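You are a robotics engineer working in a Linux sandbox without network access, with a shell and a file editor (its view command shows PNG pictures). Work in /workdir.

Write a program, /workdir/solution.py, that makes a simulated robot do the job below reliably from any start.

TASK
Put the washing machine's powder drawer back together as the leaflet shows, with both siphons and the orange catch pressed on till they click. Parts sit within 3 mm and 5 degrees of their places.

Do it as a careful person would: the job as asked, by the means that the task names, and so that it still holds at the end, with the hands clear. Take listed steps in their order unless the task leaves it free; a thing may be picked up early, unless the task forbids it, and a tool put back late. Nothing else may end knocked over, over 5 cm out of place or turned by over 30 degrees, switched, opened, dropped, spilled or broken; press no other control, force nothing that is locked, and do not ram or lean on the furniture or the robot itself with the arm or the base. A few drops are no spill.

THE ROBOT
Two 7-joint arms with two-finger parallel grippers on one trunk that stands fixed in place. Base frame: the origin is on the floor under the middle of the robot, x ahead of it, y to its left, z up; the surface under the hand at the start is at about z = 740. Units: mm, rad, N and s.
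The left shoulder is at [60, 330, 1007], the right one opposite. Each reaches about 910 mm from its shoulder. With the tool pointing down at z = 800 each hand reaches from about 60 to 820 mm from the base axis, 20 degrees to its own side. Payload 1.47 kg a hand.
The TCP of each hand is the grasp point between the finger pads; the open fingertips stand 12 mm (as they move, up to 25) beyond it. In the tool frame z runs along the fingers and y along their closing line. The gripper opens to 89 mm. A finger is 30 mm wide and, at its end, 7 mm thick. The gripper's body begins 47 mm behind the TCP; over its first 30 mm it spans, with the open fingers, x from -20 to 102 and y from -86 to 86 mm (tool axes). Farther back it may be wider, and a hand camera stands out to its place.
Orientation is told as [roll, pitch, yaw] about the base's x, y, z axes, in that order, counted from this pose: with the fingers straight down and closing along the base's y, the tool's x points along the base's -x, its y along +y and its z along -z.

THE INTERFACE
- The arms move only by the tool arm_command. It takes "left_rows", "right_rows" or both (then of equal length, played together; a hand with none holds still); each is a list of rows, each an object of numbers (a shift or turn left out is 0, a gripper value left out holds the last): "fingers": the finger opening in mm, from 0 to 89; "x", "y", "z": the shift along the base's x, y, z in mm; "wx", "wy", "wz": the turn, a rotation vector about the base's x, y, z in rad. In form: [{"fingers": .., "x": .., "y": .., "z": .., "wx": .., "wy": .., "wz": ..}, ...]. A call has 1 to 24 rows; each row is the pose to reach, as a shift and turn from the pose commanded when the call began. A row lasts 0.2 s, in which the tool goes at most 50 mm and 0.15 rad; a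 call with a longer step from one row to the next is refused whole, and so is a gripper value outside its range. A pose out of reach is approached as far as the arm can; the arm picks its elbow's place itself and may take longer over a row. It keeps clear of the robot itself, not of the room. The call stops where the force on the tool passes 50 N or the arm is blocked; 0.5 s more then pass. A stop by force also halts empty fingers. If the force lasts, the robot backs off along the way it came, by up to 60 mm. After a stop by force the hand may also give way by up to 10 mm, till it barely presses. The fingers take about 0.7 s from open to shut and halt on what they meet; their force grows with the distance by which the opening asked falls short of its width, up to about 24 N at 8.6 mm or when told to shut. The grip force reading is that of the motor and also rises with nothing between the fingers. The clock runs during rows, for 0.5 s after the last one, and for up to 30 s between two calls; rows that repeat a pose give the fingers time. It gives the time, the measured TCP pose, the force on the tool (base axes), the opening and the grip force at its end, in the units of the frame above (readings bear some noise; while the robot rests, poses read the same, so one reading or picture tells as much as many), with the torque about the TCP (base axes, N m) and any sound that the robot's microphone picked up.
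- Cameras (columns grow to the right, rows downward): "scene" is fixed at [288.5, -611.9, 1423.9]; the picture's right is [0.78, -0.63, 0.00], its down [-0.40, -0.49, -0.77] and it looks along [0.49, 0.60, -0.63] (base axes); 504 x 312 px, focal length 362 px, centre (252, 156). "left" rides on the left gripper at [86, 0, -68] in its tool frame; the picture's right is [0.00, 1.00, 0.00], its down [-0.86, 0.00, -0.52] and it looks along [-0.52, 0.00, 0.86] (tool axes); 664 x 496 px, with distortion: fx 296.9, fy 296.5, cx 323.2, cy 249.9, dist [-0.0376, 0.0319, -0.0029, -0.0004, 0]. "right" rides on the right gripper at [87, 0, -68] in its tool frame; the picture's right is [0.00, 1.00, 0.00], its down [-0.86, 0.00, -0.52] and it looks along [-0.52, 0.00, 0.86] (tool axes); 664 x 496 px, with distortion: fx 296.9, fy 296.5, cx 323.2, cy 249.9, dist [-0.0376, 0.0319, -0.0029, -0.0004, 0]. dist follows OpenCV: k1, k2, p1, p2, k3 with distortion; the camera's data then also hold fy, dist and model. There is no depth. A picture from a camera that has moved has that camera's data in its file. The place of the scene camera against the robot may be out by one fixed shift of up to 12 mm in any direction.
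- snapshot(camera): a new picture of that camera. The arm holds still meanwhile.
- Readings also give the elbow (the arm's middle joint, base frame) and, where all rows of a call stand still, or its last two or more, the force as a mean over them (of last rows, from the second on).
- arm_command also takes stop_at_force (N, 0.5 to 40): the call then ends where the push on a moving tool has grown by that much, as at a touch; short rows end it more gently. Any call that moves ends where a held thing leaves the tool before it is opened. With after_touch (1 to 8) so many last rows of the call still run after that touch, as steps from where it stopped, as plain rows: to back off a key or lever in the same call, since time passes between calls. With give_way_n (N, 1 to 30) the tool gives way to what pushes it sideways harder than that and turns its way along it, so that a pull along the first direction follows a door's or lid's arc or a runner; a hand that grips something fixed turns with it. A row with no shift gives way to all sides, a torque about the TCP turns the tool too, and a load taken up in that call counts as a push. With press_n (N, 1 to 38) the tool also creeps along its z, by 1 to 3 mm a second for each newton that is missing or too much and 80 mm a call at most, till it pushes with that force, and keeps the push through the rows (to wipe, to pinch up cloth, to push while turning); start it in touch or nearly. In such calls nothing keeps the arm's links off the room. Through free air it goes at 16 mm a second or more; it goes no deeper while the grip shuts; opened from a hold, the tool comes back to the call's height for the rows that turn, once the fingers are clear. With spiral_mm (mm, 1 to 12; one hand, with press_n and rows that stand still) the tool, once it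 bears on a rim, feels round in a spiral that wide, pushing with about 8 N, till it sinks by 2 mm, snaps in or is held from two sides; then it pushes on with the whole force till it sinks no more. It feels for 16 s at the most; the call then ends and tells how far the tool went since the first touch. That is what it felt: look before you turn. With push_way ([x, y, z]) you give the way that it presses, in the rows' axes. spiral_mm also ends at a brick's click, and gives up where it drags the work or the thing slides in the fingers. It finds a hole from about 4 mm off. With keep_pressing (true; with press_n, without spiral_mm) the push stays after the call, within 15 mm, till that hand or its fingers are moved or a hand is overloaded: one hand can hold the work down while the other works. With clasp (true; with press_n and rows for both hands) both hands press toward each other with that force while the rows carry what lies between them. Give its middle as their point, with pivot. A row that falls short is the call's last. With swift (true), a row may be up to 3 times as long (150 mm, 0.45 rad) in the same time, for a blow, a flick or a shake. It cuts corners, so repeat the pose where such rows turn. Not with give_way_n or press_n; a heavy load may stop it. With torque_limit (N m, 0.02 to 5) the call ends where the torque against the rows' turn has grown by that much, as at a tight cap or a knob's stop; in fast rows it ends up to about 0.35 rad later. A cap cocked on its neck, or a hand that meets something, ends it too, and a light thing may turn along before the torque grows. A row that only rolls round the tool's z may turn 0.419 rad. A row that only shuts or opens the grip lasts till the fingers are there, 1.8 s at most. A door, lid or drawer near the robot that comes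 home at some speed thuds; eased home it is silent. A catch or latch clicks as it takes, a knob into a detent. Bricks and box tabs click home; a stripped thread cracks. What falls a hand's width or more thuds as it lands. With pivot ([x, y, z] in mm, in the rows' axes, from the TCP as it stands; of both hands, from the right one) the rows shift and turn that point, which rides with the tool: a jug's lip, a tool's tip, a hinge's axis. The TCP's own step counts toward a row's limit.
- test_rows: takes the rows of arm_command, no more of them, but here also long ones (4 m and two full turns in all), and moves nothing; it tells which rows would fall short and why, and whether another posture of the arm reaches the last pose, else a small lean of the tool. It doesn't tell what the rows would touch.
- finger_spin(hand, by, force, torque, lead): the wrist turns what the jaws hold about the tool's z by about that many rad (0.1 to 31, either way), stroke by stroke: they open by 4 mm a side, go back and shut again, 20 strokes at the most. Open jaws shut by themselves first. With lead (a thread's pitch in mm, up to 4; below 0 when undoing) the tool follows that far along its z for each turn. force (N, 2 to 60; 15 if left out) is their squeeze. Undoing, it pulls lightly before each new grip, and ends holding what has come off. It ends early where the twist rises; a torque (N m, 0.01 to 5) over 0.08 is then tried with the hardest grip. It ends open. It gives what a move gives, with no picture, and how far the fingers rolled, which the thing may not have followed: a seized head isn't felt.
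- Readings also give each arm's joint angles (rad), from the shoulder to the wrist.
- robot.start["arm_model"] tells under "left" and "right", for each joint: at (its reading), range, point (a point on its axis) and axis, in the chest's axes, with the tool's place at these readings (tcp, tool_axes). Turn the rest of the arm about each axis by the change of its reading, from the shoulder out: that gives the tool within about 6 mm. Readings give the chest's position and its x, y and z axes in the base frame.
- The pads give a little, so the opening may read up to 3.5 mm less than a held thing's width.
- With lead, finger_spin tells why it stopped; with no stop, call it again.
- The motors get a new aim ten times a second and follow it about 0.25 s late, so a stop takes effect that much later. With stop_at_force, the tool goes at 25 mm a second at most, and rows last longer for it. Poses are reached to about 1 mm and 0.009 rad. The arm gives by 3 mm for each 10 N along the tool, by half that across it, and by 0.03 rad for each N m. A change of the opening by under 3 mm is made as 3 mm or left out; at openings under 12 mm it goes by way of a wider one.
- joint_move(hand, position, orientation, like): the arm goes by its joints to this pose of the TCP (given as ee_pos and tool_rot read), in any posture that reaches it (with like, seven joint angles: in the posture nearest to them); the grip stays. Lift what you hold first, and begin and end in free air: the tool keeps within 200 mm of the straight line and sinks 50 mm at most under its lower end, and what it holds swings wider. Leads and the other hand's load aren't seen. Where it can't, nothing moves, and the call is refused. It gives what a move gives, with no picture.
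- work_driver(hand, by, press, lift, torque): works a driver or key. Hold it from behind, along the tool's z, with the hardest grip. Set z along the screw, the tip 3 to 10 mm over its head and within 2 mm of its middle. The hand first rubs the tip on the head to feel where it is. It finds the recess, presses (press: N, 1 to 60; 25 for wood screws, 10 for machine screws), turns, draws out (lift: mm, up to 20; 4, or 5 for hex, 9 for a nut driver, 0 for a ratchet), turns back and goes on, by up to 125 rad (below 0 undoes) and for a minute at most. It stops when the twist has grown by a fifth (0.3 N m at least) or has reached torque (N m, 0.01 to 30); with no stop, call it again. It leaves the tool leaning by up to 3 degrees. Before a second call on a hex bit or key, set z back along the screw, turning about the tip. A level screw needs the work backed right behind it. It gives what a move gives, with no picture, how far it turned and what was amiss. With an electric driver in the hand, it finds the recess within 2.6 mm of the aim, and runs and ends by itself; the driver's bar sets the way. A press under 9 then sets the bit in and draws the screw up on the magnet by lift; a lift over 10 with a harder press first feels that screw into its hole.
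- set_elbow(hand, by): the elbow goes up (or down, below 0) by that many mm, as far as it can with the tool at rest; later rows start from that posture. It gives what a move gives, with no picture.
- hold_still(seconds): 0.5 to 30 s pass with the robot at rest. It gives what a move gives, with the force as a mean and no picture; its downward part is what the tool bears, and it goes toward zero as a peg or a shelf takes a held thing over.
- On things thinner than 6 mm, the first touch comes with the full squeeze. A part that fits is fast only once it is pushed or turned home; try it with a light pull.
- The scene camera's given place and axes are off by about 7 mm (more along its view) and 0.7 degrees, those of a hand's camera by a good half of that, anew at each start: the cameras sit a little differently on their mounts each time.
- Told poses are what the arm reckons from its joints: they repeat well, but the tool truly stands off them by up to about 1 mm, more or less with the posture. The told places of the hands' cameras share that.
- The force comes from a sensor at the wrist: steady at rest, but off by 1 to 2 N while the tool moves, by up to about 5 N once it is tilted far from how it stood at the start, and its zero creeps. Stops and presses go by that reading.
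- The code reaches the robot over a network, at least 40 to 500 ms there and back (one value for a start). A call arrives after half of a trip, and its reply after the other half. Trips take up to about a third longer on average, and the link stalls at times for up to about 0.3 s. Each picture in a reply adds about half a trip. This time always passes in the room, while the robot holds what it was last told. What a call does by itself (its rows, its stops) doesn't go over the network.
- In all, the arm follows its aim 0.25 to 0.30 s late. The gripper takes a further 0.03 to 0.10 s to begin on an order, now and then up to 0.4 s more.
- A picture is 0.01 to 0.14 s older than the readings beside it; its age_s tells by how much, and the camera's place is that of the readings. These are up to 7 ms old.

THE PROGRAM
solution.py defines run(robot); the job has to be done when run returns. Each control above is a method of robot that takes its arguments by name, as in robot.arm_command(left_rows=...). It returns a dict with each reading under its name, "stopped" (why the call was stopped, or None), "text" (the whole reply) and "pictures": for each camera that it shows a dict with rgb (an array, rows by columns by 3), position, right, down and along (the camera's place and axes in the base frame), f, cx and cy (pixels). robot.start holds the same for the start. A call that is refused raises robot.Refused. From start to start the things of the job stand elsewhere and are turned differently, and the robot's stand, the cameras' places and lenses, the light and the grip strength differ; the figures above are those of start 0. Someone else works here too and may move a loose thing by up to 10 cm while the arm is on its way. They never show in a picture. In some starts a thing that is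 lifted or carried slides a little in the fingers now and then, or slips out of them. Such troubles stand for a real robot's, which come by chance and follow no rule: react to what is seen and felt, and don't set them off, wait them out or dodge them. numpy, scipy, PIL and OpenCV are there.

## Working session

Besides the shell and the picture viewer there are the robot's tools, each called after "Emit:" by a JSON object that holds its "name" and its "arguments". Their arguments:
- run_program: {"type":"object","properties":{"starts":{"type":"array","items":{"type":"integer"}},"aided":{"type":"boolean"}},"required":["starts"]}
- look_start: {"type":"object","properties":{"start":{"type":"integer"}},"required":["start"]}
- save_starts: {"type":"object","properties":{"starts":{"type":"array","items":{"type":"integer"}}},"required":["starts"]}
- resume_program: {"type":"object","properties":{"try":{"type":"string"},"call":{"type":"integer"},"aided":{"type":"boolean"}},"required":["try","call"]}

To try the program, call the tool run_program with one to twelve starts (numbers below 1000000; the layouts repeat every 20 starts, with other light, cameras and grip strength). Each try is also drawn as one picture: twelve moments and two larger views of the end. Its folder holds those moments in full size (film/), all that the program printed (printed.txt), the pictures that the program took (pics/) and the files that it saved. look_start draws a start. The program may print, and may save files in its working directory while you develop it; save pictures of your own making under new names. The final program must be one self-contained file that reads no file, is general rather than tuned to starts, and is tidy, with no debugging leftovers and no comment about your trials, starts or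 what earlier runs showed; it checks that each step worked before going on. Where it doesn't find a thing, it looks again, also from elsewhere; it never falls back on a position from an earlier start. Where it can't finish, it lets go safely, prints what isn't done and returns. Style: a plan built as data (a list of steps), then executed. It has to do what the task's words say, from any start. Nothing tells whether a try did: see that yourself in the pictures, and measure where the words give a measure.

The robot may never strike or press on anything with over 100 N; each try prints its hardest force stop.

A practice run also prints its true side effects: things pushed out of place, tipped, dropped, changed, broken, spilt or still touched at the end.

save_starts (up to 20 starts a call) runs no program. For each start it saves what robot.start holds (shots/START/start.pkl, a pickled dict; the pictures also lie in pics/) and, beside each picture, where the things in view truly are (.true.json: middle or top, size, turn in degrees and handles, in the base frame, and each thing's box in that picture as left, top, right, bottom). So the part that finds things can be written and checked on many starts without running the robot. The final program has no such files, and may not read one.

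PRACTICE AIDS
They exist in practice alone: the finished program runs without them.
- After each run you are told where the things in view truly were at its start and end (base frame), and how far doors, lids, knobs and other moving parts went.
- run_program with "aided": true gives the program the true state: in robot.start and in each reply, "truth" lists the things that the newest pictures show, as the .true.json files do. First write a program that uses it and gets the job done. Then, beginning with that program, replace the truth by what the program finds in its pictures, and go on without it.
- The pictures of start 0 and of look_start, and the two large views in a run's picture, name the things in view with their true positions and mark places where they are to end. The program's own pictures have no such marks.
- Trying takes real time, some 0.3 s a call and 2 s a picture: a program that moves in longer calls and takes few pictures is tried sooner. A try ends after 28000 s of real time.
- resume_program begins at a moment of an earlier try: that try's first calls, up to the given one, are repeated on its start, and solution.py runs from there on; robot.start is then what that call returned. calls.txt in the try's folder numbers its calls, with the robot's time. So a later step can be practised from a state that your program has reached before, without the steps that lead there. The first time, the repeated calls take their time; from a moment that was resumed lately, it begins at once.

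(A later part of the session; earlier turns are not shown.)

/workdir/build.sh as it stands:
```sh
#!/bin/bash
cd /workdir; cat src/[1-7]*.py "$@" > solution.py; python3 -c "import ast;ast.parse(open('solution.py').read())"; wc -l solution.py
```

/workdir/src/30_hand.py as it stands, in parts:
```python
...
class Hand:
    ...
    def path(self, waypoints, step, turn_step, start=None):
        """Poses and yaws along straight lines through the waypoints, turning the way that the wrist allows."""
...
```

Emit:
{"name": "run_program", "arguments": {"starts": [361,363,366,368,371,374,375,377], "aided": true}}

```text
start 361: the program ran to its end; ended at 1257 s after 526 calls; force stops 0; side effects: none; picture: runs/040_start361/film.png
truly, at the start (base frame, mm): powder drawer middle [580.0, -81.0, 769.0], turned 17.0 degrees; liquid gate middle [654.0, 336.0, 775.0], turned -84.0 degrees; lane divider middle [661.0, 267.0, 775.0], turned -84.0 degrees; dosing insert middle [540.0, -345.0, 776.0], turned -90.0 degrees; softener lid middle [645.0, -355.0, 756.0], turned -90.0 degrees; drawer front middle [595.0, -455.0, 780.0], turned -90.0 degrees; softener siphon middle [668.0, 197.0, 763.0], turned -84.0 degrees; bleach siphon middle [556.0, 316.0, 763.0], turned -84.0 degrees; release catch middle [538.0, 244.0, 751.0], turned -155.0 degrees; blue parts tray middle [617.0, 262.0, 749.0], turned -84.0 degrees; teal parts tray middle [595.0, -390.0, 746.0], turned -90.0 degrees
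truly, at the end (base frame, mm): powder drawer middle [506.0, -60.0, 769.0], turned -90.0 degrees; liquid gate middle [474.0, -26.0, 775.0], turned -90.0 degrees; lane divider middle [537.0, -51.0, 775.0], turned -90.0 degrees; dosing insert middle [474.0, -149.0, 776.0], turned -89.0 degrees; softener lid middle [537.0, -122.0, 795.0], turned 90.0 degrees; drawer front middle [506.0, -191.0, 778.0], turned -90.0 degrees; softener siphon middle [537.0, -96.0, 767.0], turned -81.0 degrees; bleach siphon middle [537.0, 4.0, 767.0], turned -93.0 degrees; release catch middle [506.0, 56.0, 797.0], turned -90.0 degrees; teal parts tray middle [595.0, -390.0, 746.0], turned -90.0 degrees; blue parts tray middle [617.0, 262.0, 749.0], turned -84.0 degrees; yellow t-shirt middle [883.0, -505.0, 776.0], its own corners (two of the hem, then the upper outer ends) [[804.0, -510.0, 745.0], [876.0, -502.0, 745.0], [933.0, -604.0, 745.0], [828.0, -429.0, 745.0]], the middle of its top edge [968.0, -528.0, 749.0], 21% lying open; small washing tub middle [880.0, -515.0, 785.0], turned -90.0 degrees
The drawer is back together.

start 363: the program ran to its end; ended at 1156 s after 484 calls; force stops 0; side effects: none; picture: runs/040_start363/film.png
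truly, at the start (base frame, mm): powder drawer middle [648.0, -11.0, 769.0], turned 146.0 degrees; liquid gate middle [696.0, 406.0, 775.0], turned -79.0 degrees; lane divider middle [710.0, 337.0, 775.0], turned -79.0 degrees; dosing insert middle [594.0, -268.0, 776.0], turned -83.0 degrees; softener lid middle [699.0, -266.0, 756.0], turned -83.0 degrees; drawer front middle [661.0, -371.0, 780.0], turned -83.0 degrees; softener siphon middle [723.0, 268.0, 763.0], turned -79.0 degrees; bleach siphon middle [600.0, 377.0, 763.0], turned -79.0 degrees; release catch middle [594.0, 317.0, 751.0], turned -23.0 degrees; teal parts tray middle [653.0, -307.0, 746.0], turned -83.0 degrees; blue parts tray middle [666.0, 329.0, 749.0], turned -79.0 degrees
truly, at the end (base frame, mm): powder drawer middle [565.0, -9.0, 769.0], turned -90.0 degrees; liquid gate middle [533.0, 25.0, 775.0], turned -90.0 degrees; lane divider middle [596.0, 0.0, 775.0], turned -90.0 degrees; dosing insert middle [534.0, -98.0, 776.0], turned -90.0 degrees; softener lid middle [597.0, -71.0, 795.0], turned 90.0 degrees; drawer front middle [565.0, -140.0, 778.0], turned -90.0 degrees; bleach siphon middle [597.0, 55.0, 767.0], turned -94.0 degrees; release catch middle [565.0, 107.0, 797.0], turned 91.0 degrees; teal parts tray middle [653.0, -307.0, 746.0], turned -83.0 degrees; blue parts tray middle [666.0, 328.0, 749.0], turned -79.0 degrees; yellow t-shirt middle [933.0, -406.0, 776.0], its own corners (two of the hem, then the upper outer ends) [[854.0, -410.0, 745.0], [926.0, -402.0, 745.0], [982.0, -504.0, 745.0], [878.0, -329.0, 745.0]], the middle of its top edge [1017.0, -429.0, 749.0], 21% lying open; small washing tub middle [930.0, -415.0, 785.0], turned -90.0 degrees
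The drawer is back together.

start 366: the program ran to its end; ended at 1774 s after 717 calls; force stops 0; side effects: none; picture: runs/040_start366/film.png
truly, at the start (base frame, mm): powder drawer middle [557.0, -83.0, 769.0], turned -157.0 degrees; liquid gate middle [663.0, 290.0, 775.0], turned -91.0 degrees; lane divider middle [661.0, 220.0, 775.0], turned -91.0 degrees; dosing insert middle [540.0, -345.0, 776.0], turned -90.0 degrees; softener lid middle [645.0, -355.0, 756.0], turned -90.0 degrees; drawer front middle [595.0, -455.0, 780.0], turned -90.0 degrees; softener siphon middle [660.0, 150.0, 763.0], turned -91.0 degrees; bleach siphon middle [563.0, 282.0, 763.0], turned -91.0 degrees; release catch middle [528.0, 209.0, 751.0], turned 15.0 degrees; blue parts tray middle [616.0, 221.0, 749.0], turned -91.0 degrees
truly, at the end (base frame, mm): powder drawer middle [505.0, -74.0, 769.0], turned -88.0 degrees; liquid gate middle [472.0, -41.0, 775.0], turned -88.0 degrees; lane divider middle [536.0, -64.0, 775.0], turned 92.0 degrees; dosing insert middle [476.0, -164.0, 776.0], turned -89.0 degrees; softener lid middle [539.0, -135.0, 795.0], turned 92.0 degrees; drawer front middle [510.0, -205.0, 778.0], turned -88.0 degrees; softener siphon middle [538.0, -109.0, 767.0], turned 125.0 degrees; bleach siphon middle [534.0, -9.0, 767.0], turned -100.0 degrees; release catch middle [501.0, 42.0, 797.0], turned -88.0 degrees; teal parts tray middle [595.0, -390.0, 746.0], turned -90.0 degrees; blue parts tray middle [616.0, 220.0, 749.0], turned -91.0 degrees; yellow t-shirt middle [883.0, -505.0, 776.0], its own corners (two of the hem, then the upper outer ends) [[804.0, -510.0, 745.0], [876.0, -502.0, 745.0], [933.0, -604.0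, 745.0], [828.0, -429.0, 745.0]], the middle of its top edge [968.0, -528.0, 749.0], 21% lying open; small washing tub middle [880.0, -515.0, 785.0], turned -90.0 degrees
The drawer is back together.

start 368: the program ran to its end; ended at 1608 s after 675 calls; force stops 0; side effects: none; picture: runs/040_start368/film.png
truly, at the start (base frame, mm): powder drawer middle [736.0, -2.0, 769.0], turned 166.0 degrees; liquid gate middle [590.0, -390.0, 775.0], turned 90.0 degrees; lane divider middle [590.0, -320.0, 775.0], turned 90.0 degrees; dosing insert middle [706.0, 268.0, 776.0], turned 94.0 degrees; softener lid middle [600.0, 270.0, 756.0], turned 94.0 degrees; drawer front middle [643.0, 374.0, 780.0], turned 94.0 degrees; softener siphon middle [590.0, -250.0, 763.0], turned 90.0 degrees; bleach siphon middle [690.0, -380.0, 763.0], turned 90.0 degrees; release catch middle [727.0, -355.0, 751.0], turned 170.0 degrees; drawer leaflet middle [391.0, -11.0, 873.0], turned 92.0 degrees; blue parts tray middle [635.0, -320.0, 749.0], turned 90.0 degrees; yellow t-shirt middle [367.0, 406.0, 776.0], its own corners (two of the hem, then the upper outer ends) [[446.0, 410.0, 745.0], [374.0, 402.0, 745.0], [318.0, 504.0, 745.0], [422.0, 329.0, 745.0]], the middle of its top edge [283.0, 429.0, 749.0], 21% lying open; teal parts tray middle [648.0, 309.0, 746.0], turned 94.0 degrees; small washing tub middle [370.0, 415.0, 785.0], turned 90.0 degrees
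truly, at the end (base frame, mm): powder drawer middle [678.0, 0.0, 769.0], turned 91.0 degrees; liquid gate middle [710.0, -34.0, 775.0], turned 91.0 degrees; lane divider middle [646.0, -9.0, 775.0], turned 91.0 degrees; dosing insert middle [709.0, 90.0, 776.0], turned 90.0 degrees; softener lid middle [646.0, 63.0, 795.0], turned 91.0 degrees; drawer front middle [677.0, 132.0, 778.0], turned 91.0 degrees; bleach siphon middle [647.0, -64.0, 767.0], turned 117.0 degrees; release catch middle [679.0, -116.0, 797.0], turned -90.0 degrees; blue parts tray middle [635.0, -322.0, 749.0], turned 89.0 degrees; teal parts tray middle [647.0, 309.0, 746.0], turned 94.0 degrees; yellow t-shirt middle [367.0, 406.0, 776.0], its own corners (two of the hem, then the upper outer ends) [[446.0, 410.0, 745.0], [374.0, 402.0, 745.0], [318.0, 504.0, 745.0], [422.0, 329.0, 745.0]], the middle of its top edge [283.0, 429.0, 749.0], 21% lying open; small washing tub middle [370.0, 415.0, 785.0], turned 90.0 degrees
The drawer is back together.

start 371: the program ran to its end; ended at 1734 s after 633 calls; force stops 0; side effects: none; picture: runs/040_start371/film.png
truly, at the start (base frame, mm): powder drawer middle [688.0, -44.0, 769.0], turned -103.0 degrees; liquid gate middle [756.0, 354.0, 775.0], turned -91.0 degrees; lane divider middle [755.0, 284.0, 775.0], turned -91.0 degrees; dosing insert middle [642.0, -318.0, 776.0], turned -84.0 degrees; softener lid middle [748.0, -317.0, 756.0], turned -84.0 degrees; drawer front middle [708.0, -422.0, 780.0], turned -84.0 degrees; softener siphon middle [754.0, 214.0, 763.0], turned -91.0 degrees; bleach siphon middle [656.0, 346.0, 763.0], turned -91.0 degrees; release catch middle [654.0, 246.0, 751.0],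 turned -91.0 degrees
truly, at the end (base frame, mm): powder drawer middle [591.0, -20.0, 769.0], turned -91.0 degrees; liquid gate middle [559.0, 15.0, 775.0], turned -91.0 degrees; lane divider middle [622.0, -11.0, 775.0], turned 89.0 degrees; dosing insert middle [559.0, -108.0, 776.0], turned -91.0 degrees; softener lid middle [622.0, -82.0, 795.0], turned -91.0 degrees; drawer front middle [590.0, -151.0, 778.0], turned -91.0 degrees; softener siphon middle [622.0, -56.0, 767.0], turned -67.0 degrees; bleach siphon middle [623.0, 44.0, 767.0], turned -112.0 degrees; release catch middle [592.0, 96.0, 797.0], turned -90.0 degrees; teal parts tray middle [701.0, -357.0, 746.0], turned -84.0 degrees; blue parts tray middle [710.0, 285.0, 749.0], turned -91.0 degrees
The drawer is back together.

start 374: the program ran to its end; ended at 1516 s after 647 calls; force stops 0; side effects: none; picture: runs/040_start374/film.png
truly, at the start (base frame, mm): powder drawer middle [628.0, 30.0, 769.0], turned -33.0 degrees; liquid gate middle [711.0, 395.0, 775.0], turned -95.0 degrees; lane divider middle [705.0, 325.0, 775.0], turned -95.0 degrees; dosing insert middle [596.0, -219.0, 776.0], turned -103.0 degrees; softener lid middle [696.0, -253.0, 756.0], turned -103.0 degrees; drawer front middle [624.0, -339.0, 780.0], turned -103.0 degrees; softener siphon middle [698.0, 256.0, 763.0], turned -95.0 degrees; bleach siphon middle [611.0, 394.0, 763.0], turned -95.0 degrees; release catch middle [611.0, 345.0, 751.0], turned 61.0 degrees
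truly, at the end (base frame, mm): powder drawer middle [437.0, 12.0, 769.0], turned -89.0 degrees; liquid gate middle [405.0, 45.0, 775.0], turned 91.0 degrees; lane divider middle [468.0, 22.0, 775.0], turned -89.0 degrees; dosing insert middle [406.0, -78.0, 776.0], turned -90.0 degrees; softener lid middle [470.0, -50.0, 795.0], turned -89.0 degrees; drawer front middle [439.0, -120.0, 778.0], turned -89.0 degrees; softener siphon middle [469.0, -24.0, 767.0], turned -17.0 degrees; bleach siphon middle [468.0, 76.0, 767.0], turned -108.0 degrees; release catch middle [435.0, 128.0, 797.0], turned 92.0 degrees; teal parts tray middle [639.0, -275.0, 746.0], turned -103.0 degrees; blue parts tray middle [660.0, 329.0, 749.0], turned -95.0 degrees; yellow t-shirt middle [933.0, -405.0, 776.0], its own corners (two of the hem, then the upper outer ends) [[854.0, -410.0, 745.0], [926.0, -402.0, 745.0], [983.0, -504.0, 745.0], [878.0, -329.0, 745.0]], the middle of its top edge [1017.0, -428.0, 749.0], 21% lying open; small washing tub middle [930.0, -415.0, 785.0], turned -90.0 degrees
The drawer is back together.

start 375: the program ran to its end; ended at 1345 s after 545 calls; force stops 0; side effects: none; picture: runs/040_start375/film.png
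truly, at the start (base frame, mm): powder drawer middle [568.0, -16.0, 769.0], turned 50.0 degrees; liquid gate middle [660.0, 340.0, 775.0], turned -90.0 degrees; lane divider middle [660.0, 270.0, 775.0], turned -90.0 degrees; dosing insert middle [564.0, -271.0, 776.0], turned -122.0 degrees; softener lid middle [647.0, -335.0, 756.0], turned -122.0 degrees; drawer front middle [551.0, -393.0, 780.0], turned -122.0 degrees; softener siphon middle [660.0, 200.0, 763.0], turned -90.0 degrees; bleach siphon middle [560.0, 330.0, 763.0], turned -90.0 degrees; release catch middle [538.0, 250.0, 751.0], turned 50.0 degrees; teal parts tray middle [586.0, -338.0, 746.0], turned -122.0 degrees; blue parts tray middle [615.0, 270.0, 749.0], turned -90.0 degrees
truly, at the end (base frame, mm): powder drawer middle [420.0, -26.0, 769.0], turned -90.0 degrees; liquid gate middle [388.0, 8.0, 775.0], turned -90.0 degrees; lane divider middle [452.0, -17.0, 775.0], turned -90.0 degrees; dosing insert middle [389.0, -116.0, 776.0], turned -90.0 degrees; softener lid middle [453.0, -88.0, 795.0], turned -90.0 degrees; drawer front middle [421.0, -158.0, 778.0], turned -90.0 degrees; softener siphon middle [452.0, -62.0, 767.0], turned -85.0 degrees; bleach siphon middle [452.0, 38.0, 767.0], turned -79.0 degrees; release catch middle [420.0, 90.0, 797.0], turned -88.0 degrees; teal parts tray middle [586.0, -338.0, 746.0], turned -122.0 degrees; blue parts tray middle [614.0, 270.0, 749.0], turned -90.0 degrees; yellow t-shirt middle [883.0, -455.0, 776.0], its own corners (two of the hem, then the upper outer ends) [[804.0, -460.0, 745.0], [876.0, -452.0, 745.0], [933.0, -554.0, 745.0], [828.0, -379.0, 745.0]], the middle of its top edge [967.0, -478.0, 749.0], 21% lying open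; small washing tub middle [880.0, -465.0, 785.0], turned -90.0 degrees
The drawer is back together.

start 377: the program ran to its end; ended at 1205 s after 525 calls; force stops 0; side effects: none; picture: runs/040_start377/film.png
truly, at the start (base frame, mm): powder drawer middle [522.0, -27.0, 769.0], turned -39.0 degrees; liquid gate middle [666.0, 323.0, 775.0], turned -99.0 degrees; lane divider middle [655.0, 254.0, 775.0], turned -99.0 degrees; dosing insert middle [542.0, -328.0, 776.0], turned -93.0 degrees; softener lid middle [647.0, -342.0, 756.0], turned -93.0 degrees; drawer front middle [592.0, -440.0, 780.0], turned -93.0 degrees; softener siphon middle [644.0, 185.0, 763.0], turned -99.0 degrees; bleach siphon middle [566.0, 329.0, 763.0], turned -99.0 degrees; release catch middle [541.0, 290.0, 751.0], turned 19.0 degrees; teal parts tray middle [595.0, -375.0, 746.0], turned -93.0 degrees
truly, at the end (base frame, mm): powder drawer middle [505.0, -60.0, 769.0], turned -90.0 degrees; liquid gate middle [474.0, -25.0, 775.0], turned -90.0 degrees; lane divider middle [537.0, -50.0, 775.0], turned -90.0 degrees; dosing insert middle [474.0, -149.0, 776.0], turned -90.0 degrees; softener lid middle [537.0, -122.0, 795.0], turned -90.0 degrees; drawer front middle [505.0, -191.0, 778.0], turned -90.0 degrees; softener siphon middle [537.0, -96.0, 767.0], turned -104.0 degrees; teal parts tray middle [595.0, -375.0, 746.0], turned -93.0 degrees; blue parts tray middle [610.0, 261.0, 749.0], turned -99.0 degrees; yellow t-shirt middle [883.0, -455.0, 776.0], its own corners (two of the hem, then the upper outer ends) [[804.0, -460.0, 745.0], [876.0, -452.0, 745.0], [933.0, -554.0, 745.0], [828.0, -379.0, 745.0]], the middle of its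 top edge [967.0, -478.0, 749.0], 21% lying open; small washing tub middle [880.0, -465.0, 785.0], turned -90.0 degrees
The drawer is back together.
```

```bash
cd /workdir && ./build.sh && cmp solution.py keep/v5.py && echo same && python3 -m py_compile solution.py && wc -l solution.py && grep -n -i -E "truth|open\(|pickle|np\.load|imwrite|imread|start [0-9]|trial|debug" solution.py | head -20
```

```text
1975 solution.py
same
1975 solution.py
```

```bash
cd /workdir && cat dev/brief.sh; ls runs | tail -20; free -m
```

```text
#!/bin/bash
# the notable lines of run logs
for d in "$@"; do echo "== $d"; grep -E 'PRINT|FINAL|END|NO ROUTE|REJECT|!!|hand_over|set_down|put_aside|Error|File|accept (leaflet|tub)|lower False|regauge False|in_place False' /workdir/runs/$d/log.txt | grep -v -E 'heard: snap|first touch|it sank and' | sed 's/^ *//; s/Trying to //' | cut -c1-${W:-170} | uniq -c | sed 's/^ *1 //' | (head -${N:-22}; echo ...; tail -3); done
038_start348
038_start349
039_start350
039_start351
039_start352
039_start353
039_start354
039_start355
039_start356
039_start357
039_start358
039_start359
040_start361
040_start363
040_start366
040_start368
040_start371
040_start374
040_start375
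040_start377
               total        used        free      shared  buff/cache   available
Mem:            3984         398        3513          13         329        3586
Swap:              0           0           0
```

Emit:
{"name": "run_program", "arguments": {"starts": [400,401,402,403,404,405,406,407,408,409]}}

```text
start 400: the program ran to its end; ended at 1000 s after 420 calls; force stops 0; side effects: none; picture: runs/041_start400/film.png
truly, at the start (base frame, mm): powder drawer middle [674.0, 38.0, 769.0], turned 172.0 degrees; liquid gate middle [768.0, 387.0, 775.0], turned -93.0 degrees; lane divider middle [765.0, 317.0, 775.0], turned -93.0 degrees; dosing insert middle [645.0, -248.0, 776.0], turned -94.0 degrees; softener lid middle [749.0, -266.0, 756.0], turned -94.0 degrees; drawer front middle [691.0, -362.0, 780.0], turned -94.0 degrees; softener siphon middle [762.0, 247.0, 763.0], turned -93.0 degrees; bleach siphon middle [668.0, 381.0, 763.0], turned -93.0 degrees; release catch middle [636.0, 338.0, 751.0], turned 21.0 degrees; teal parts tray middle [696.0, -297.0, 746.0], turned -94.0 degrees; blue parts tray middle [720.0, 319.0, 749.0], turned -93.0 degrees
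truly, at the end (base frame, mm): powder drawer middle [567.0, 11.0, 769.0], turned -90.0 degrees; liquid gate middle [535.0, 45.0, 775.0], turned -90.0 degrees; lane divider middle [598.0, 20.0, 775.0], turned -90.0 degrees; dosing insert middle [536.0, -78.0, 776.0], turned -90.0 degrees; softener lid middle [599.0, -52.0, 795.0], turned -90.0 degrees; drawer front middle [567.0, -120.0, 778.0], turned -90.0 degrees; softener siphon middle [599.0, -25.0, 767.0], turned -83.0 degrees; teal parts tray middle [696.0, -297.0, 746.0], turned -94.0 degrees; blue parts tray middle [719.0, 318.0, 749.0], turned -93.0 degrees
Trying to fit the lane divider: the lane divider slipped out of the left hand
Trying to fit the lane divider: the lane divider slipped out of the left hand
The drawer is back together.

start 401: the program ran to its end; ended at 1086 s after 469 calls; force stops 0; side effects: none; picture: runs/041_start401/film.png
truly, at the start (base frame, mm): powder drawer middle [580.0, -81.0, 769.0], turned 17.0 degrees; liquid gate middle [654.0, 336.0, 775.0], turned -84.0 degrees; lane divider middle [662.0, 266.0, 775.0], turned -84.0 degrees; dosing insert middle [540.0, -345.0, 776.0], turned -90.0 degrees; softener lid middle [645.0, -355.0, 756.0], turned -90.0 degrees; drawer front middle [595.0, -455.0, 780.0], turned -90.0 degrees; softener siphon middle [669.0, 197.0, 763.0], turned -84.0 degrees; bleach siphon middle [556.0, 316.0, 763.0], turned -84.0 degrees; release catch middle [538.0, 244.0, 751.0], turned -155.0 degrees; blue parts tray middle [617.0, 262.0, 749.0], turned -84.0 degrees; teal parts tray middle [595.0, -390.0, 746.0], turned -90.0 degrees; drawer leaflet middle [859.0, -136.0, 873.0], turned -85.0 degrees
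truly, at the end (base frame, mm): powder drawer middle [502.0, -61.0, 769.0], turned -91.0 degrees; liquid gate middle [471.0, -26.0, 775.0], turned -91.0 degrees; lane divider middle [533.0, -52.0, 775.0], turned -91.0 degrees; dosing insert middle [469.0, -150.0, 776.0], turned -91.0 degrees; softener lid middle [533.0, -124.0, 795.0], turned 89.0 degrees; drawer front middle [500.0, -192.0, 778.0], turned -91.0 degrees; softener siphon middle [533.0, -97.0, 767.0], turned 37.0 degrees; bleach siphon middle [535.0, 3.0, 767.0], turned -106.0 degrees; release catch middle [504.0, 55.0, 797.0], turned 89.0 degrees; teal parts tray middle [595.0, -390.0, 746.0], turned -90.0 degrees; blue parts tray middle [617.0, 262.0, 749.0], turned -84.0 degrees; yellow t-shirt middle [883.0, -506.0, 776.0], its own corners (two of the hem, then the upper outer ends) [[804.0, -510.0, 745.0], [876.0, -502.0, 745.0], [932.0, -604.0, 745.0], [828.0, -429.0, 745.0]], the middle of its top edge [967.0, -529.0, 749.0], 21% lying open; small washing tub middle [880.0, -515.0, 785.0], turned -90.0 degrees
Trying to fit the lane divider: the lane divider slipped out of the left hand
Trying to fit the softener siphon: the softener siphon slipped out of the left hand
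Trying to fit the softener siphon: the softener siphon slipped out of the right hand
The drawer is back together.

start 402: the program ran to its end; ended at 987 s after 424 calls; force stops 0; side effects: none; picture: runs/041_start402/film.png
truly, at the start (base frame, mm): powder drawer middle [619.0, -84.0, 769.0], turned -139.0 degrees; liquid gate middle [710.0, 290.0, 775.0], turned -90.0 degrees; lane divider middle [710.0, 220.0, 775.0], turned -90.0 degrees; dosing insert middle [592.0, -365.0, 776.0], turned -95.0 degrees; softener lid middle [695.0, -384.0, 756.0], turned -95.0 degrees; drawer front middle [636.0, -479.0, 780.0], turned -95.0 degrees; softener siphon middle [710.0, 150.0, 763.0], turned -90.0 degrees; bleach siphon middle [610.0, 280.0, 763.0], turned -90.0 degrees; release catch middle [579.0, 211.0, 751.0], turned 47.0 degrees; blue parts tray middle [665.0, 220.0, 749.0], turned -90.0 degrees; teal parts tray middle [642.0, -414.0, 746.0], turned -95.0 degrees
truly, at the end (base frame, mm): powder drawer middle [545.0, -83.0, 769.0], turned -90.0 degrees; liquid gate middle [514.0, -49.0, 775.0], turned -90.0 degrees; lane divider middle [576.0, -74.0, 775.0], turned -90.0 degrees; dosing insert middle [513.0, -172.0, 776.0], turned -91.0 degrees; softener lid middle [576.0, -146.0, 795.0], turned -91.0 degrees; drawer front middle [544.0, -214.0, 778.0], turned -90.0 degrees; softener siphon middle [576.0, -119.0, 767.0], turned -88.0 degrees; release catch middle [546.0, 33.0, 797.0], turned 90.0 degrees; teal parts tray middle [642.0, -414.0, 746.0], turned -95.0 degrees; blue parts tray middle [665.0, 221.0, 749.0], turned -90.0 degrees; yellow t-shirt middle [933.0, -505.0, 776.0], its own corners (two of the hem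, then the upper outer ends) [[854.0, -510.0, 745.0], [926.0, -502.0, 745.0], [983.0, -604.0, 745.0], [878.0, -429.0, 745.0]], the middle of its top edge [1018.0, -528.0, 749.0], 21% lying open; small washing tub middle [930.0, -515.0, 785.0], turned -90.0 degrees
Trying to fit the bleach siphon: the bleach siphon has moved
Trying to fit the release catch: the release catch slipped out of the left hand
The drawer is back together.

start 403: the program ran to its end; ended at 845 s after 361 calls; force stops 0; side effects: none; picture: runs/041_start403/film.png
truly, at the start (base frame, mm): powder drawer middle [648.0, -11.0, 769.0], turned 146.0 degrees; liquid gate middle [696.0, 406.0, 775.0], turned -79.0 degrees; lane divider middle [710.0, 337.0, 775.0], turned -79.0 degrees; dosing insert middle [594.0, -268.0, 776.0], turned -83.0 degrees; softener lid middle [699.0, -266.0, 756.0], turned -83.0 degrees; drawer front middle [661.0, -371.0, 780.0], turned -83.0 degrees; softener siphon middle [723.0, 269.0, 763.0], turned -79.0 degrees; bleach siphon middle [600.0, 377.0, 763.0], turned -79.0 degrees; release catch middle [594.0, 317.0, 751.0], turned -23.0 degrees; teal parts tray middle [654.0, -306.0, 746.0], turned -83.0 degrees
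truly, at the end (base frame, mm): powder drawer middle [566.0, -2.0, 769.0], turned -90.0 degrees; liquid gate middle [534.0, 32.0, 775.0], turned -90.0 degrees; lane divider middle [597.0, 7.0, 775.0], turned -90.0 degrees; dosing insert middle [534.0, -91.0, 776.0], turned -90.0 degrees; softener lid middle [598.0, -64.0, 795.0], turned 90.0 degrees; drawer front middle [566.0, -133.0, 778.0], turned -90.0 degrees; softener siphon middle [597.0, -38.0, 767.0], turned -94.0 degrees; teal parts tray middle [654.0, -306.0, 746.0], turned -83.0 degrees; blue parts tray middle [665.0, 329.0, 749.0], turned -79.0 degrees; yellow t-shirt middle [933.0, -405.0, 776.0], its own corners (two of the hem, then the upper outer ends) [[854.0, -410.0, 745.0], [926.0, -402.0, 745.0], [983.0, -504.0, 745.0], [878.0, -329.0, 745.0]], the middle of its top edge [1017.0, -428.0, 749.0], 21% lying open; small washing tub middle [930.0, -415.0, 785.0], turned -90.0 degrees
The drawer is back together.

start 404: the program ran to its end; ended at 987 s after 394 calls; force stops 0; side effects: none; picture: runs/041_start404/film.png
truly, at the start (base frame, mm): powder drawer middle [509.0, -16.0, 769.0], turned -40.0 degrees; liquid gate middle [660.0, 340.0, 775.0], turned -90.0 degrees; lane divider middle [660.0, 270.0, 775.0], turned -90.0 degrees; dosing insert middle [540.0, -295.0, 776.0], turned -90.0 degrees; softener lid middle [645.0, -305.0, 756.0], turned -90.0 degrees; drawer front middle [595.0, -405.0, 780.0], turned -90.0 degrees; softener siphon middle [660.0, 200.0, 763.0], turned -90.0 degrees; bleach siphon middle [560.0, 330.0, 763.0], turned -90.0 degrees; release catch middle [560.0, 230.0, 751.0], turned -90.0 degrees; teal parts tray middle [595.0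, -340.0, 746.0], turned -90.0 degrees; blue parts tray middle [615.0, 270.0, 749.0], turned -90.0 degrees
truly, at the end (base frame, mm): powder drawer middle [518.0, -29.0, 769.0], turned -90.0 degrees; liquid gate middle [485.0, 5.0, 775.0], turned -90.0 degrees; lane divider middle [549.0, -20.0, 775.0], turned -90.0 degrees; dosing insert middle [487.0, -119.0, 776.0], turned -90.0 degrees; softener lid middle [550.0, -91.0, 795.0], turned -90.0 degrees; drawer front middle [519.0, -160.0, 778.0], turned -90.0 degrees; softener siphon middle [550.0, -65.0, 767.0], turned -56.0 degrees; bleach siphon middle [549.0, 35.0, 767.0], turned -110.0 degrees; release catch middle [517.0, 87.0, 797.0], turned -91.0 degrees; teal parts tray middle [595.0, -340.0, 746.0], turned -90.0 degrees; blue parts tray middle [615.0, 269.0, 749.0], turned -90.0 degrees; yellow t-shirt middle [883.0, -456.0, 776.0], its own corners (two of the hem, then the upper outer ends) [[804.0, -460.0, 745.0], [876.0, -452.0, 745.0], [932.0, -554.0, 745.0], [828.0, -379.0, 745.0]], the middle of its top edge [967.0, -479.0, 749.0], 21% lying open; small washing tub middle [880.0, -465.0, 785.0], turned -90.0 degrees
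Trying to fit the softener siphon: the softener siphon slipped out of the left hand
The drawer is back together.

start 405: the program ran to its end; ended at 958 s after 377 calls; force stops 0; side effects: none; picture: runs/041_start405/film.png
truly, at the start (base frame, mm): powder drawer middle [548.0, 52.0, 769.0], turned -35.0 degrees; liquid gate middle [660.0, 440.0, 775.0], turned -90.0 degrees; lane divider middle [660.0, 370.0, 775.0], turned -90.0 degrees; dosing insert middle [541.0, -206.0, 776.0], turned -85.0 degrees; softener lid middle [646.0, -208.0, 756.0], turned -85.0 degrees; drawer front middle [604.0, -311.0, 780.0], turned -85.0 degrees; softener siphon middle [660.0, 300.0, 763.0], turned -90.0 degrees; bleach siphon middle [560.0, 430.0, 763.0], turned -90.0 degrees; release catch middle [562.0, 385.0, 751.0], turned -19.0 degrees; blue parts tray middle [615.0, 370.0, 749.0], turned -90.0 degrees
truly, at the end (base frame, mm): powder drawer middle [512.0, 66.0, 769.0], turned -89.0 degrees; liquid gate middle [480.0, 99.0, 775.0], turned -89.0 degrees; lane divider middle [544.0, 76.0, 775.0], turned -89.0 degrees; dosing insert middle [482.0, -24.0, 776.0], turned -89.0 degrees; softener lid middle [545.0, 4.0, 795.0], turned -89.0 degrees; drawer front middle [515.0, -65.0, 778.0], turned -89.0 degrees; softener siphon middle [545.0, 31.0, 767.0], turned -105.0 degrees; bleach siphon middle [543.0, 131.0, 767.0], turned -108.0 degrees; release catch middle [510.0, 182.0, 797.0], turned -89.0 degrees; teal parts tray middle [599.0, -246.0, 746.0], turned -85.0 degrees; blue parts tray middle [615.0, 370.0, 749.0], turned -90.0 degrees; yellow t-shirt middle [883.0, -356.0, 776.0], its own corners (two of the hem, then the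 upper outer ends) [[804.0, -360.0, 745.0], [876.0, -352.0, 745.0], [932.0, -454.0, 745.0], [828.0, -279.0, 745.0]], the middle of its top edge [967.0, -379.0, 749.0], 21% lying open; small washing tub middle [880.0, -365.0, 785.0], turned -90.0 degrees
Trying to fit the softener lid: the softener lid slipped out of the right hand
The drawer is back together.

start 406: the program ran to its end; ended at 987 s after 363 calls; force stops 0; side effects: none; picture: runs/041_start406/film.png
truly, at the start (base frame, mm): powder drawer middle [557.0, -83.0, 769.0], turned -157.0 degrees; liquid gate middle [663.0, 290.0, 775.0], turned -91.0 degrees; lane divider middle [661.0, 220.0, 775.0], turned -91.0 degrees; dosing insert middle [540.0, -345.0, 776.0], turned -90.0 degrees; softener lid middle [645.0, -355.0, 756.0], turned -90.0 degrees; drawer front middle [595.0, -455.0, 780.0], turned -90.0 degrees; softener siphon middle [660.0, 150.0, 763.0], turned -91.0 degrees; bleach siphon middle [563.0, 282.0, 763.0], turned -91.0 degrees; release catch middle [528.0, 209.0, 751.0], turned 15.0 degrees; blue parts tray middle [616.0, 221.0, 749.0], turned -91.0 degrees; teal parts tray middle [595.0, -390.0, 746.0], turned -90.0 degrees
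truly, at the end (base frame, mm): powder drawer middle [511.0, -83.0, 769.0], turned -89.0 degrees; liquid gate middle [479.0, -50.0, 775.0], turned -89.0 degrees; lane divider middle [542.0, -74.0, 775.0], turned -89.0 degrees; dosing insert middle [481.0, -174.0, 776.0], turned -90.0 degrees; softener lid middle [544.0, -146.0, 795.0], turned 91.0 degrees; drawer front middle [513.0, -215.0, 778.0], turned -89.0 degrees; softener siphon middle [543.0, -119.0, 767.0], turned -93.0 degrees; teal parts tray middle [595.0, -390.0, 746.0], turned -90.0 degrees; blue parts tray middle [616.0, 221.0, 749.0], turned -91.0 degrees; yellow t-shirt middle [883.0, -505.0, 776.0], its own corners (two of the hem, then the upper outer ends) [[804.0, -510.0, 745.0], [876.0, -502.0, 745.0], [933.0, -604.0, 745.0], [828.0, -429.0, 745.0]], the middle of its top edge [968.0, -528.0, 749.0], 21% lying open; small washing tub middle [880.0, -515.0, 785.0], turned -90.0 degrees
The drawer is back together.

start 407: the program ran to its end; ended at 1075 s after 471 calls; force stops 0; side effects: none; picture: runs/041_start407/film.png
truly, at the start (base frame, mm): powder drawer middle [557.0, -30.0, 769.0], turned 146.0 degrees; liquid gate middle [639.0, 351.0, 775.0], turned -79.0 degrees; lane divider middle [653.0, 282.0, 775.0], turned -79.0 degrees; dosing insert middle [543.0, -286.0, 776.0], turned -95.0 degrees; softener lid middle [646.0, -304.0, 756.0], turned -95.0 degrees; drawer front middle [588.0, -400.0, 780.0], turned -95.0 degrees; softener siphon middle [666.0, 213.0, 763.0], turned -79.0 degrees; bleach siphon middle [543.0, 322.0, 763.0], turned -79.0 degrees; release catch middle [528.0, 264.0, 751.0], turned -166.0 degrees; teal parts tray middle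 [594.0, -335.0, 746.0], turned -95.0 degrees; blue parts tray middle [609.0, 273.0, 749.0], turned -79.0 degrees
truly, at the end (base frame, mm): powder drawer middle [505.0, -27.0, 769.0], turned -91.0 degrees; liquid gate middle [474.0, 8.0, 775.0], turned -91.0 degrees; lane divider middle [537.0, -19.0, 775.0], turned -91.0 degrees; dosing insert middle [472.0, -116.0, 776.0], turned -91.0 degrees; softener lid middle [536.0, -91.0, 795.0], turned -91.0 degrees; drawer front middle [504.0, -158.0, 778.0], turned -91.0 degrees; bleach siphon middle [538.0, 37.0, 767.0], turned 164.0 degrees; release catch middle [507.0, 89.0, 797.0], turned 90.0 degrees; teal parts tray middle [594.0, -335.0, 746.0], turned -95.0 degrees; blue parts tray middle [609.0, 273.0, 749.0], turned -79.0 degrees; yellow t-shirt middle [883.0, -455.0, 776.0], its own corners (two of the hem, then the upper outer ends) [[804.0, -460.0, 745.0], [876.0, -452.0, 745.0], [933.0, -554.0, 745.0], [828.0, -379.0, 745.0]], the middle of its top edge [967.0, -478.0, 749.0], 21% lying open; small washing tub middle [880.0, -465.0, 785.0], turned -90.0 degrees
Trying to fit the bleach siphon: the bleach siphon slipped out of the left hand
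Trying to fit the dosing insert: the dosing insert slipped out of the right hand
Trying to fit the drawer front: the drawer front slipped out of the right hand
The drawer is back together.

start 408: the program ran to its end; ended at 803 s after 354 calls; force stops 0; side effects: none; picture: runs/041_start408/film.png
truly, at the start (base frame, mm): powder drawer middle [736.0, -2.0, 769.0], turned 166.0 degrees; liquid gate middle [590.0, -390.0, 775.0], turned 90.0 degrees; lane divider middle [590.0, -320.0, 775.0], turned 90.0 degrees; dosing insert middle [706.0, 268.0, 776.0], turned 94.0 degrees; softener lid middle [600.0, 270.0, 756.0], turned 94.0 degrees; drawer front middle [643.0, 374.0, 780.0], turned 94.0 degrees; softener siphon middle [590.0, -250.0, 763.0], turned 90.0 degrees; bleach siphon middle [690.0, -380.0, 763.0], turned 90.0 degrees; release catch middle [727.0, -355.0, 751.0], turned 170.0 degrees; drawer leaflet middle [391.0, -11.0, 873.0], turned 92.0 degrees; teal parts tray middle [648.0, 309.0, 746.0], turned 94.0 degrees; yellow t-shirt middle [367.0, 406.0, 776.0], its own corners (two of the hem, then the upper outer ends) [[446.0, 410.0, 745.0], [374.0, 402.0, 745.0], [318.0, 504.0, 745.0], [422.0, 329.0, 745.0]], the middle of its top edge [283.0, 429.0, 749.0], 21% lying open; small washing tub middle [370.0, 415.0, 785.0], turned 90.0 degrees; blue parts tray middle [635.0, -320.0, 749.0], turned 90.0 degrees
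truly, at the end (base frame, mm): powder drawer middle [614.0, -12.0, 769.0], turned 90.0 degrees; liquid gate middle [645.0, -46.0, 775.0], turned 90.0 degrees; lane divider middle [582.0, -21.0, 775.0], turned 90.0 degrees; dosing insert middle [646.0, 78.0, 776.0], turned 90.0 degrees; softener lid middle [583.0, 51.0, 795.0], turned 90.0 degrees; drawer front middle [614.0, 120.0, 778.0], turned 90.0 degrees; bleach siphon middle [583.0, -76.0, 767.0], turned 100.0 degrees; release catch middle [614.0, -128.0, 797.0], turned -90.0 degrees; blue parts tray middle [635.0, -320.0, 749.0], turned 90.0 degrees; teal parts tray middle [648.0, 309.0, 746.0], turned 94.0 degrees; yellow t-shirt middle [367.0, 406.0, 776.0], its own corners (two of the hem, then the upper outer ends) [[446.0, 410.0, 745.0], [374.0, 402.0, 745.0], [318.0, 504.0, 745.0], [422.0, 329.0, 745.0]], the middle of its top edge [283.0, 429.0, 749.0], 21% lying open; small washing tub middle [370.0, 415.0, 785.0], turned 90.0 degrees
The drawer is back together.

start 409: the program ran to its end; ended at 875 s after 369 calls; force stops 0; side effects: none; picture: runs/041_start409/film.png
truly, at the start (base frame, mm): powder drawer middle [568.0, -19.0, 769.0], turned 69.0 degrees; liquid gate middle [655.0, 408.0, 775.0], turned -87.0 degrees; lane divider middle [659.0, 339.0, 775.0], turned -87.0 degrees; dosing insert middle [542.0, -265.0, 776.0], turned -91.0 degrees; softener lid middle [647.0, -277.0, 756.0], turned -91.0 degrees; drawer front middle [595.0, -376.0, 780.0], turned -91.0 degrees; softener siphon middle [663.0, 269.0, 763.0], turned -87.0 degrees; bleach siphon middle [556.0, 393.0, 763.0], turned -87.0 degrees; release catch middle [531.0, 346.0, 751.0],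 turned 14.0 degrees; blue parts tray middle [614.0, 336.0, 749.0], turned -87.0 degrees; teal parts tray middle [596.0, -311.0, 746.0], turned -91.0 degrees
truly, at the end (base frame, mm): powder drawer middle [514.0, 17.0, 769.0], turned -90.0 degrees; liquid gate middle [482.0, 51.0, 775.0], turned -90.0 degrees; lane divider middle [546.0, 26.0, 775.0], turned -90.0 degrees; dosing insert middle [482.0, -72.0, 776.0], turned -89.0 degrees; softener lid middle [546.0, -46.0, 795.0], turned -90.0 degrees; drawer front middle [514.0, -115.0, 778.0], turned -90.0 degrees; softener siphon middle [545.0, -19.0, 767.0], turned -99.0 degrees; teal parts tray middle [596.0, -311.0, 746.0], turned -91.0 degrees; blue parts tray middle [614.0, 336.0, 749.0], turned -87.0 degrees; yellow t-shirt middle [883.0, -406.0, 776.0], its own corners (two of the hem, then the upper outer ends) [[804.0, -410.0, 745.0], [876.0, -402.0, 745.0], [932.0, -504.0, 745.0], [828.0, -329.0, 745.0]], the middle of its top edge [967.0, -429.0, 749.0], 21% lying open; small washing tub middle [880.0, -415.0, 785.0], turned -90.0 degrees
The drawer is back together.
```

```bash
cd /workdir && ls runs/041_start400 runs/041_start400/film; ls runs/041_start400/pics | tail -12; for s in 400 401 402 403 404 405 406 407 408 409; do echo -n "$s: "; grep -c -i -E "click|snap" runs/041_start$s/calls.txt; done; tail -5 runs/041_start400/calls.txt | cut -c1-300
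```

```text
runs/041_start400:
calls.txt
film
film.png
pics
printed.txt
solution.py

runs/041_start400/film:
00_0s.png
01_24s.png
02_84s.png
03_119s.png
04_151s.png
05_236s.png
06_315s.png
07_436s.png
08_543s.png
09_673s.png
10_924s.png
11_1000s.png
451_right.json
451_right.png
457_right.json
457_right.png
459_right.json
459_right.png
462_right.json
462_right.png
465_right.json
465_right.png
467_right.json
467_right.png
400: 113
401: 126
402: 114
403: 97
404: 107
405: 103
406: 96
407: 124
408: 96
409: 103
416 981.3 s snapshot
417 985.3 s arm_command
418 985.4 s snapshot
419 996.3 s arm_command
420 999.8 s arm_command
```

View /workdir/runs/041_start400/film.png

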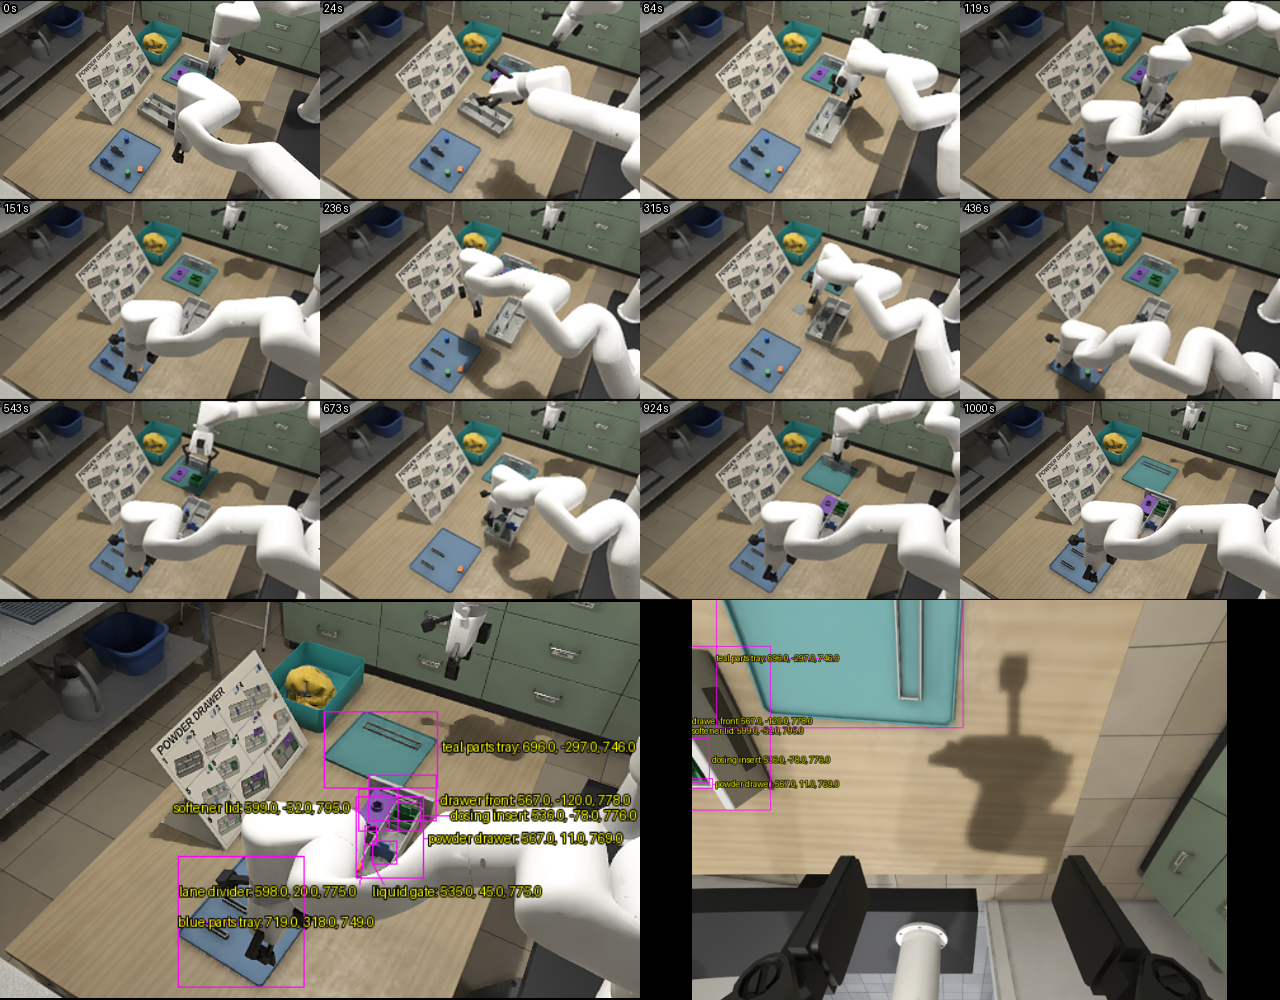

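```bash
cd /workdir && cat > dev/ends.py <<'EOF'
import sys, glob, os
import numpy as np, cv2
out = sys.argv[1]
n = int(sys.argv[2])
rows = []
for d in sys.argv[3:]:
    pics = sorted(glob.glob(f'runs/{d}/pics/*_*.png'))
    pics = [p for p in pics if 'scene' not in p][-n:]
    row = []
    for p in pics:
        im = cv2.imread(p)
        im = cv2.resize(im, (498, 372))
        cv2.putText(im, d[-3:] + ' ' + os.path.basename(p)[:-4], (5, 20), cv2.FONT_HERSHEY_SIMPLEX, 0.6, (0, 255, 255), 2)
        row.append(im)
    rows.append(np.hstack(row))
cv2.imwrite(out, np.vstack(rows))
EOF
python3 dev/ends.py /tmp/e1.png 3 041_start400 041_start402 041_start403; python3 dev/ends.py /tmp/e2.png 3 041_start406 041_start407 041_start408 041_start409
```

```text
(no output)
```

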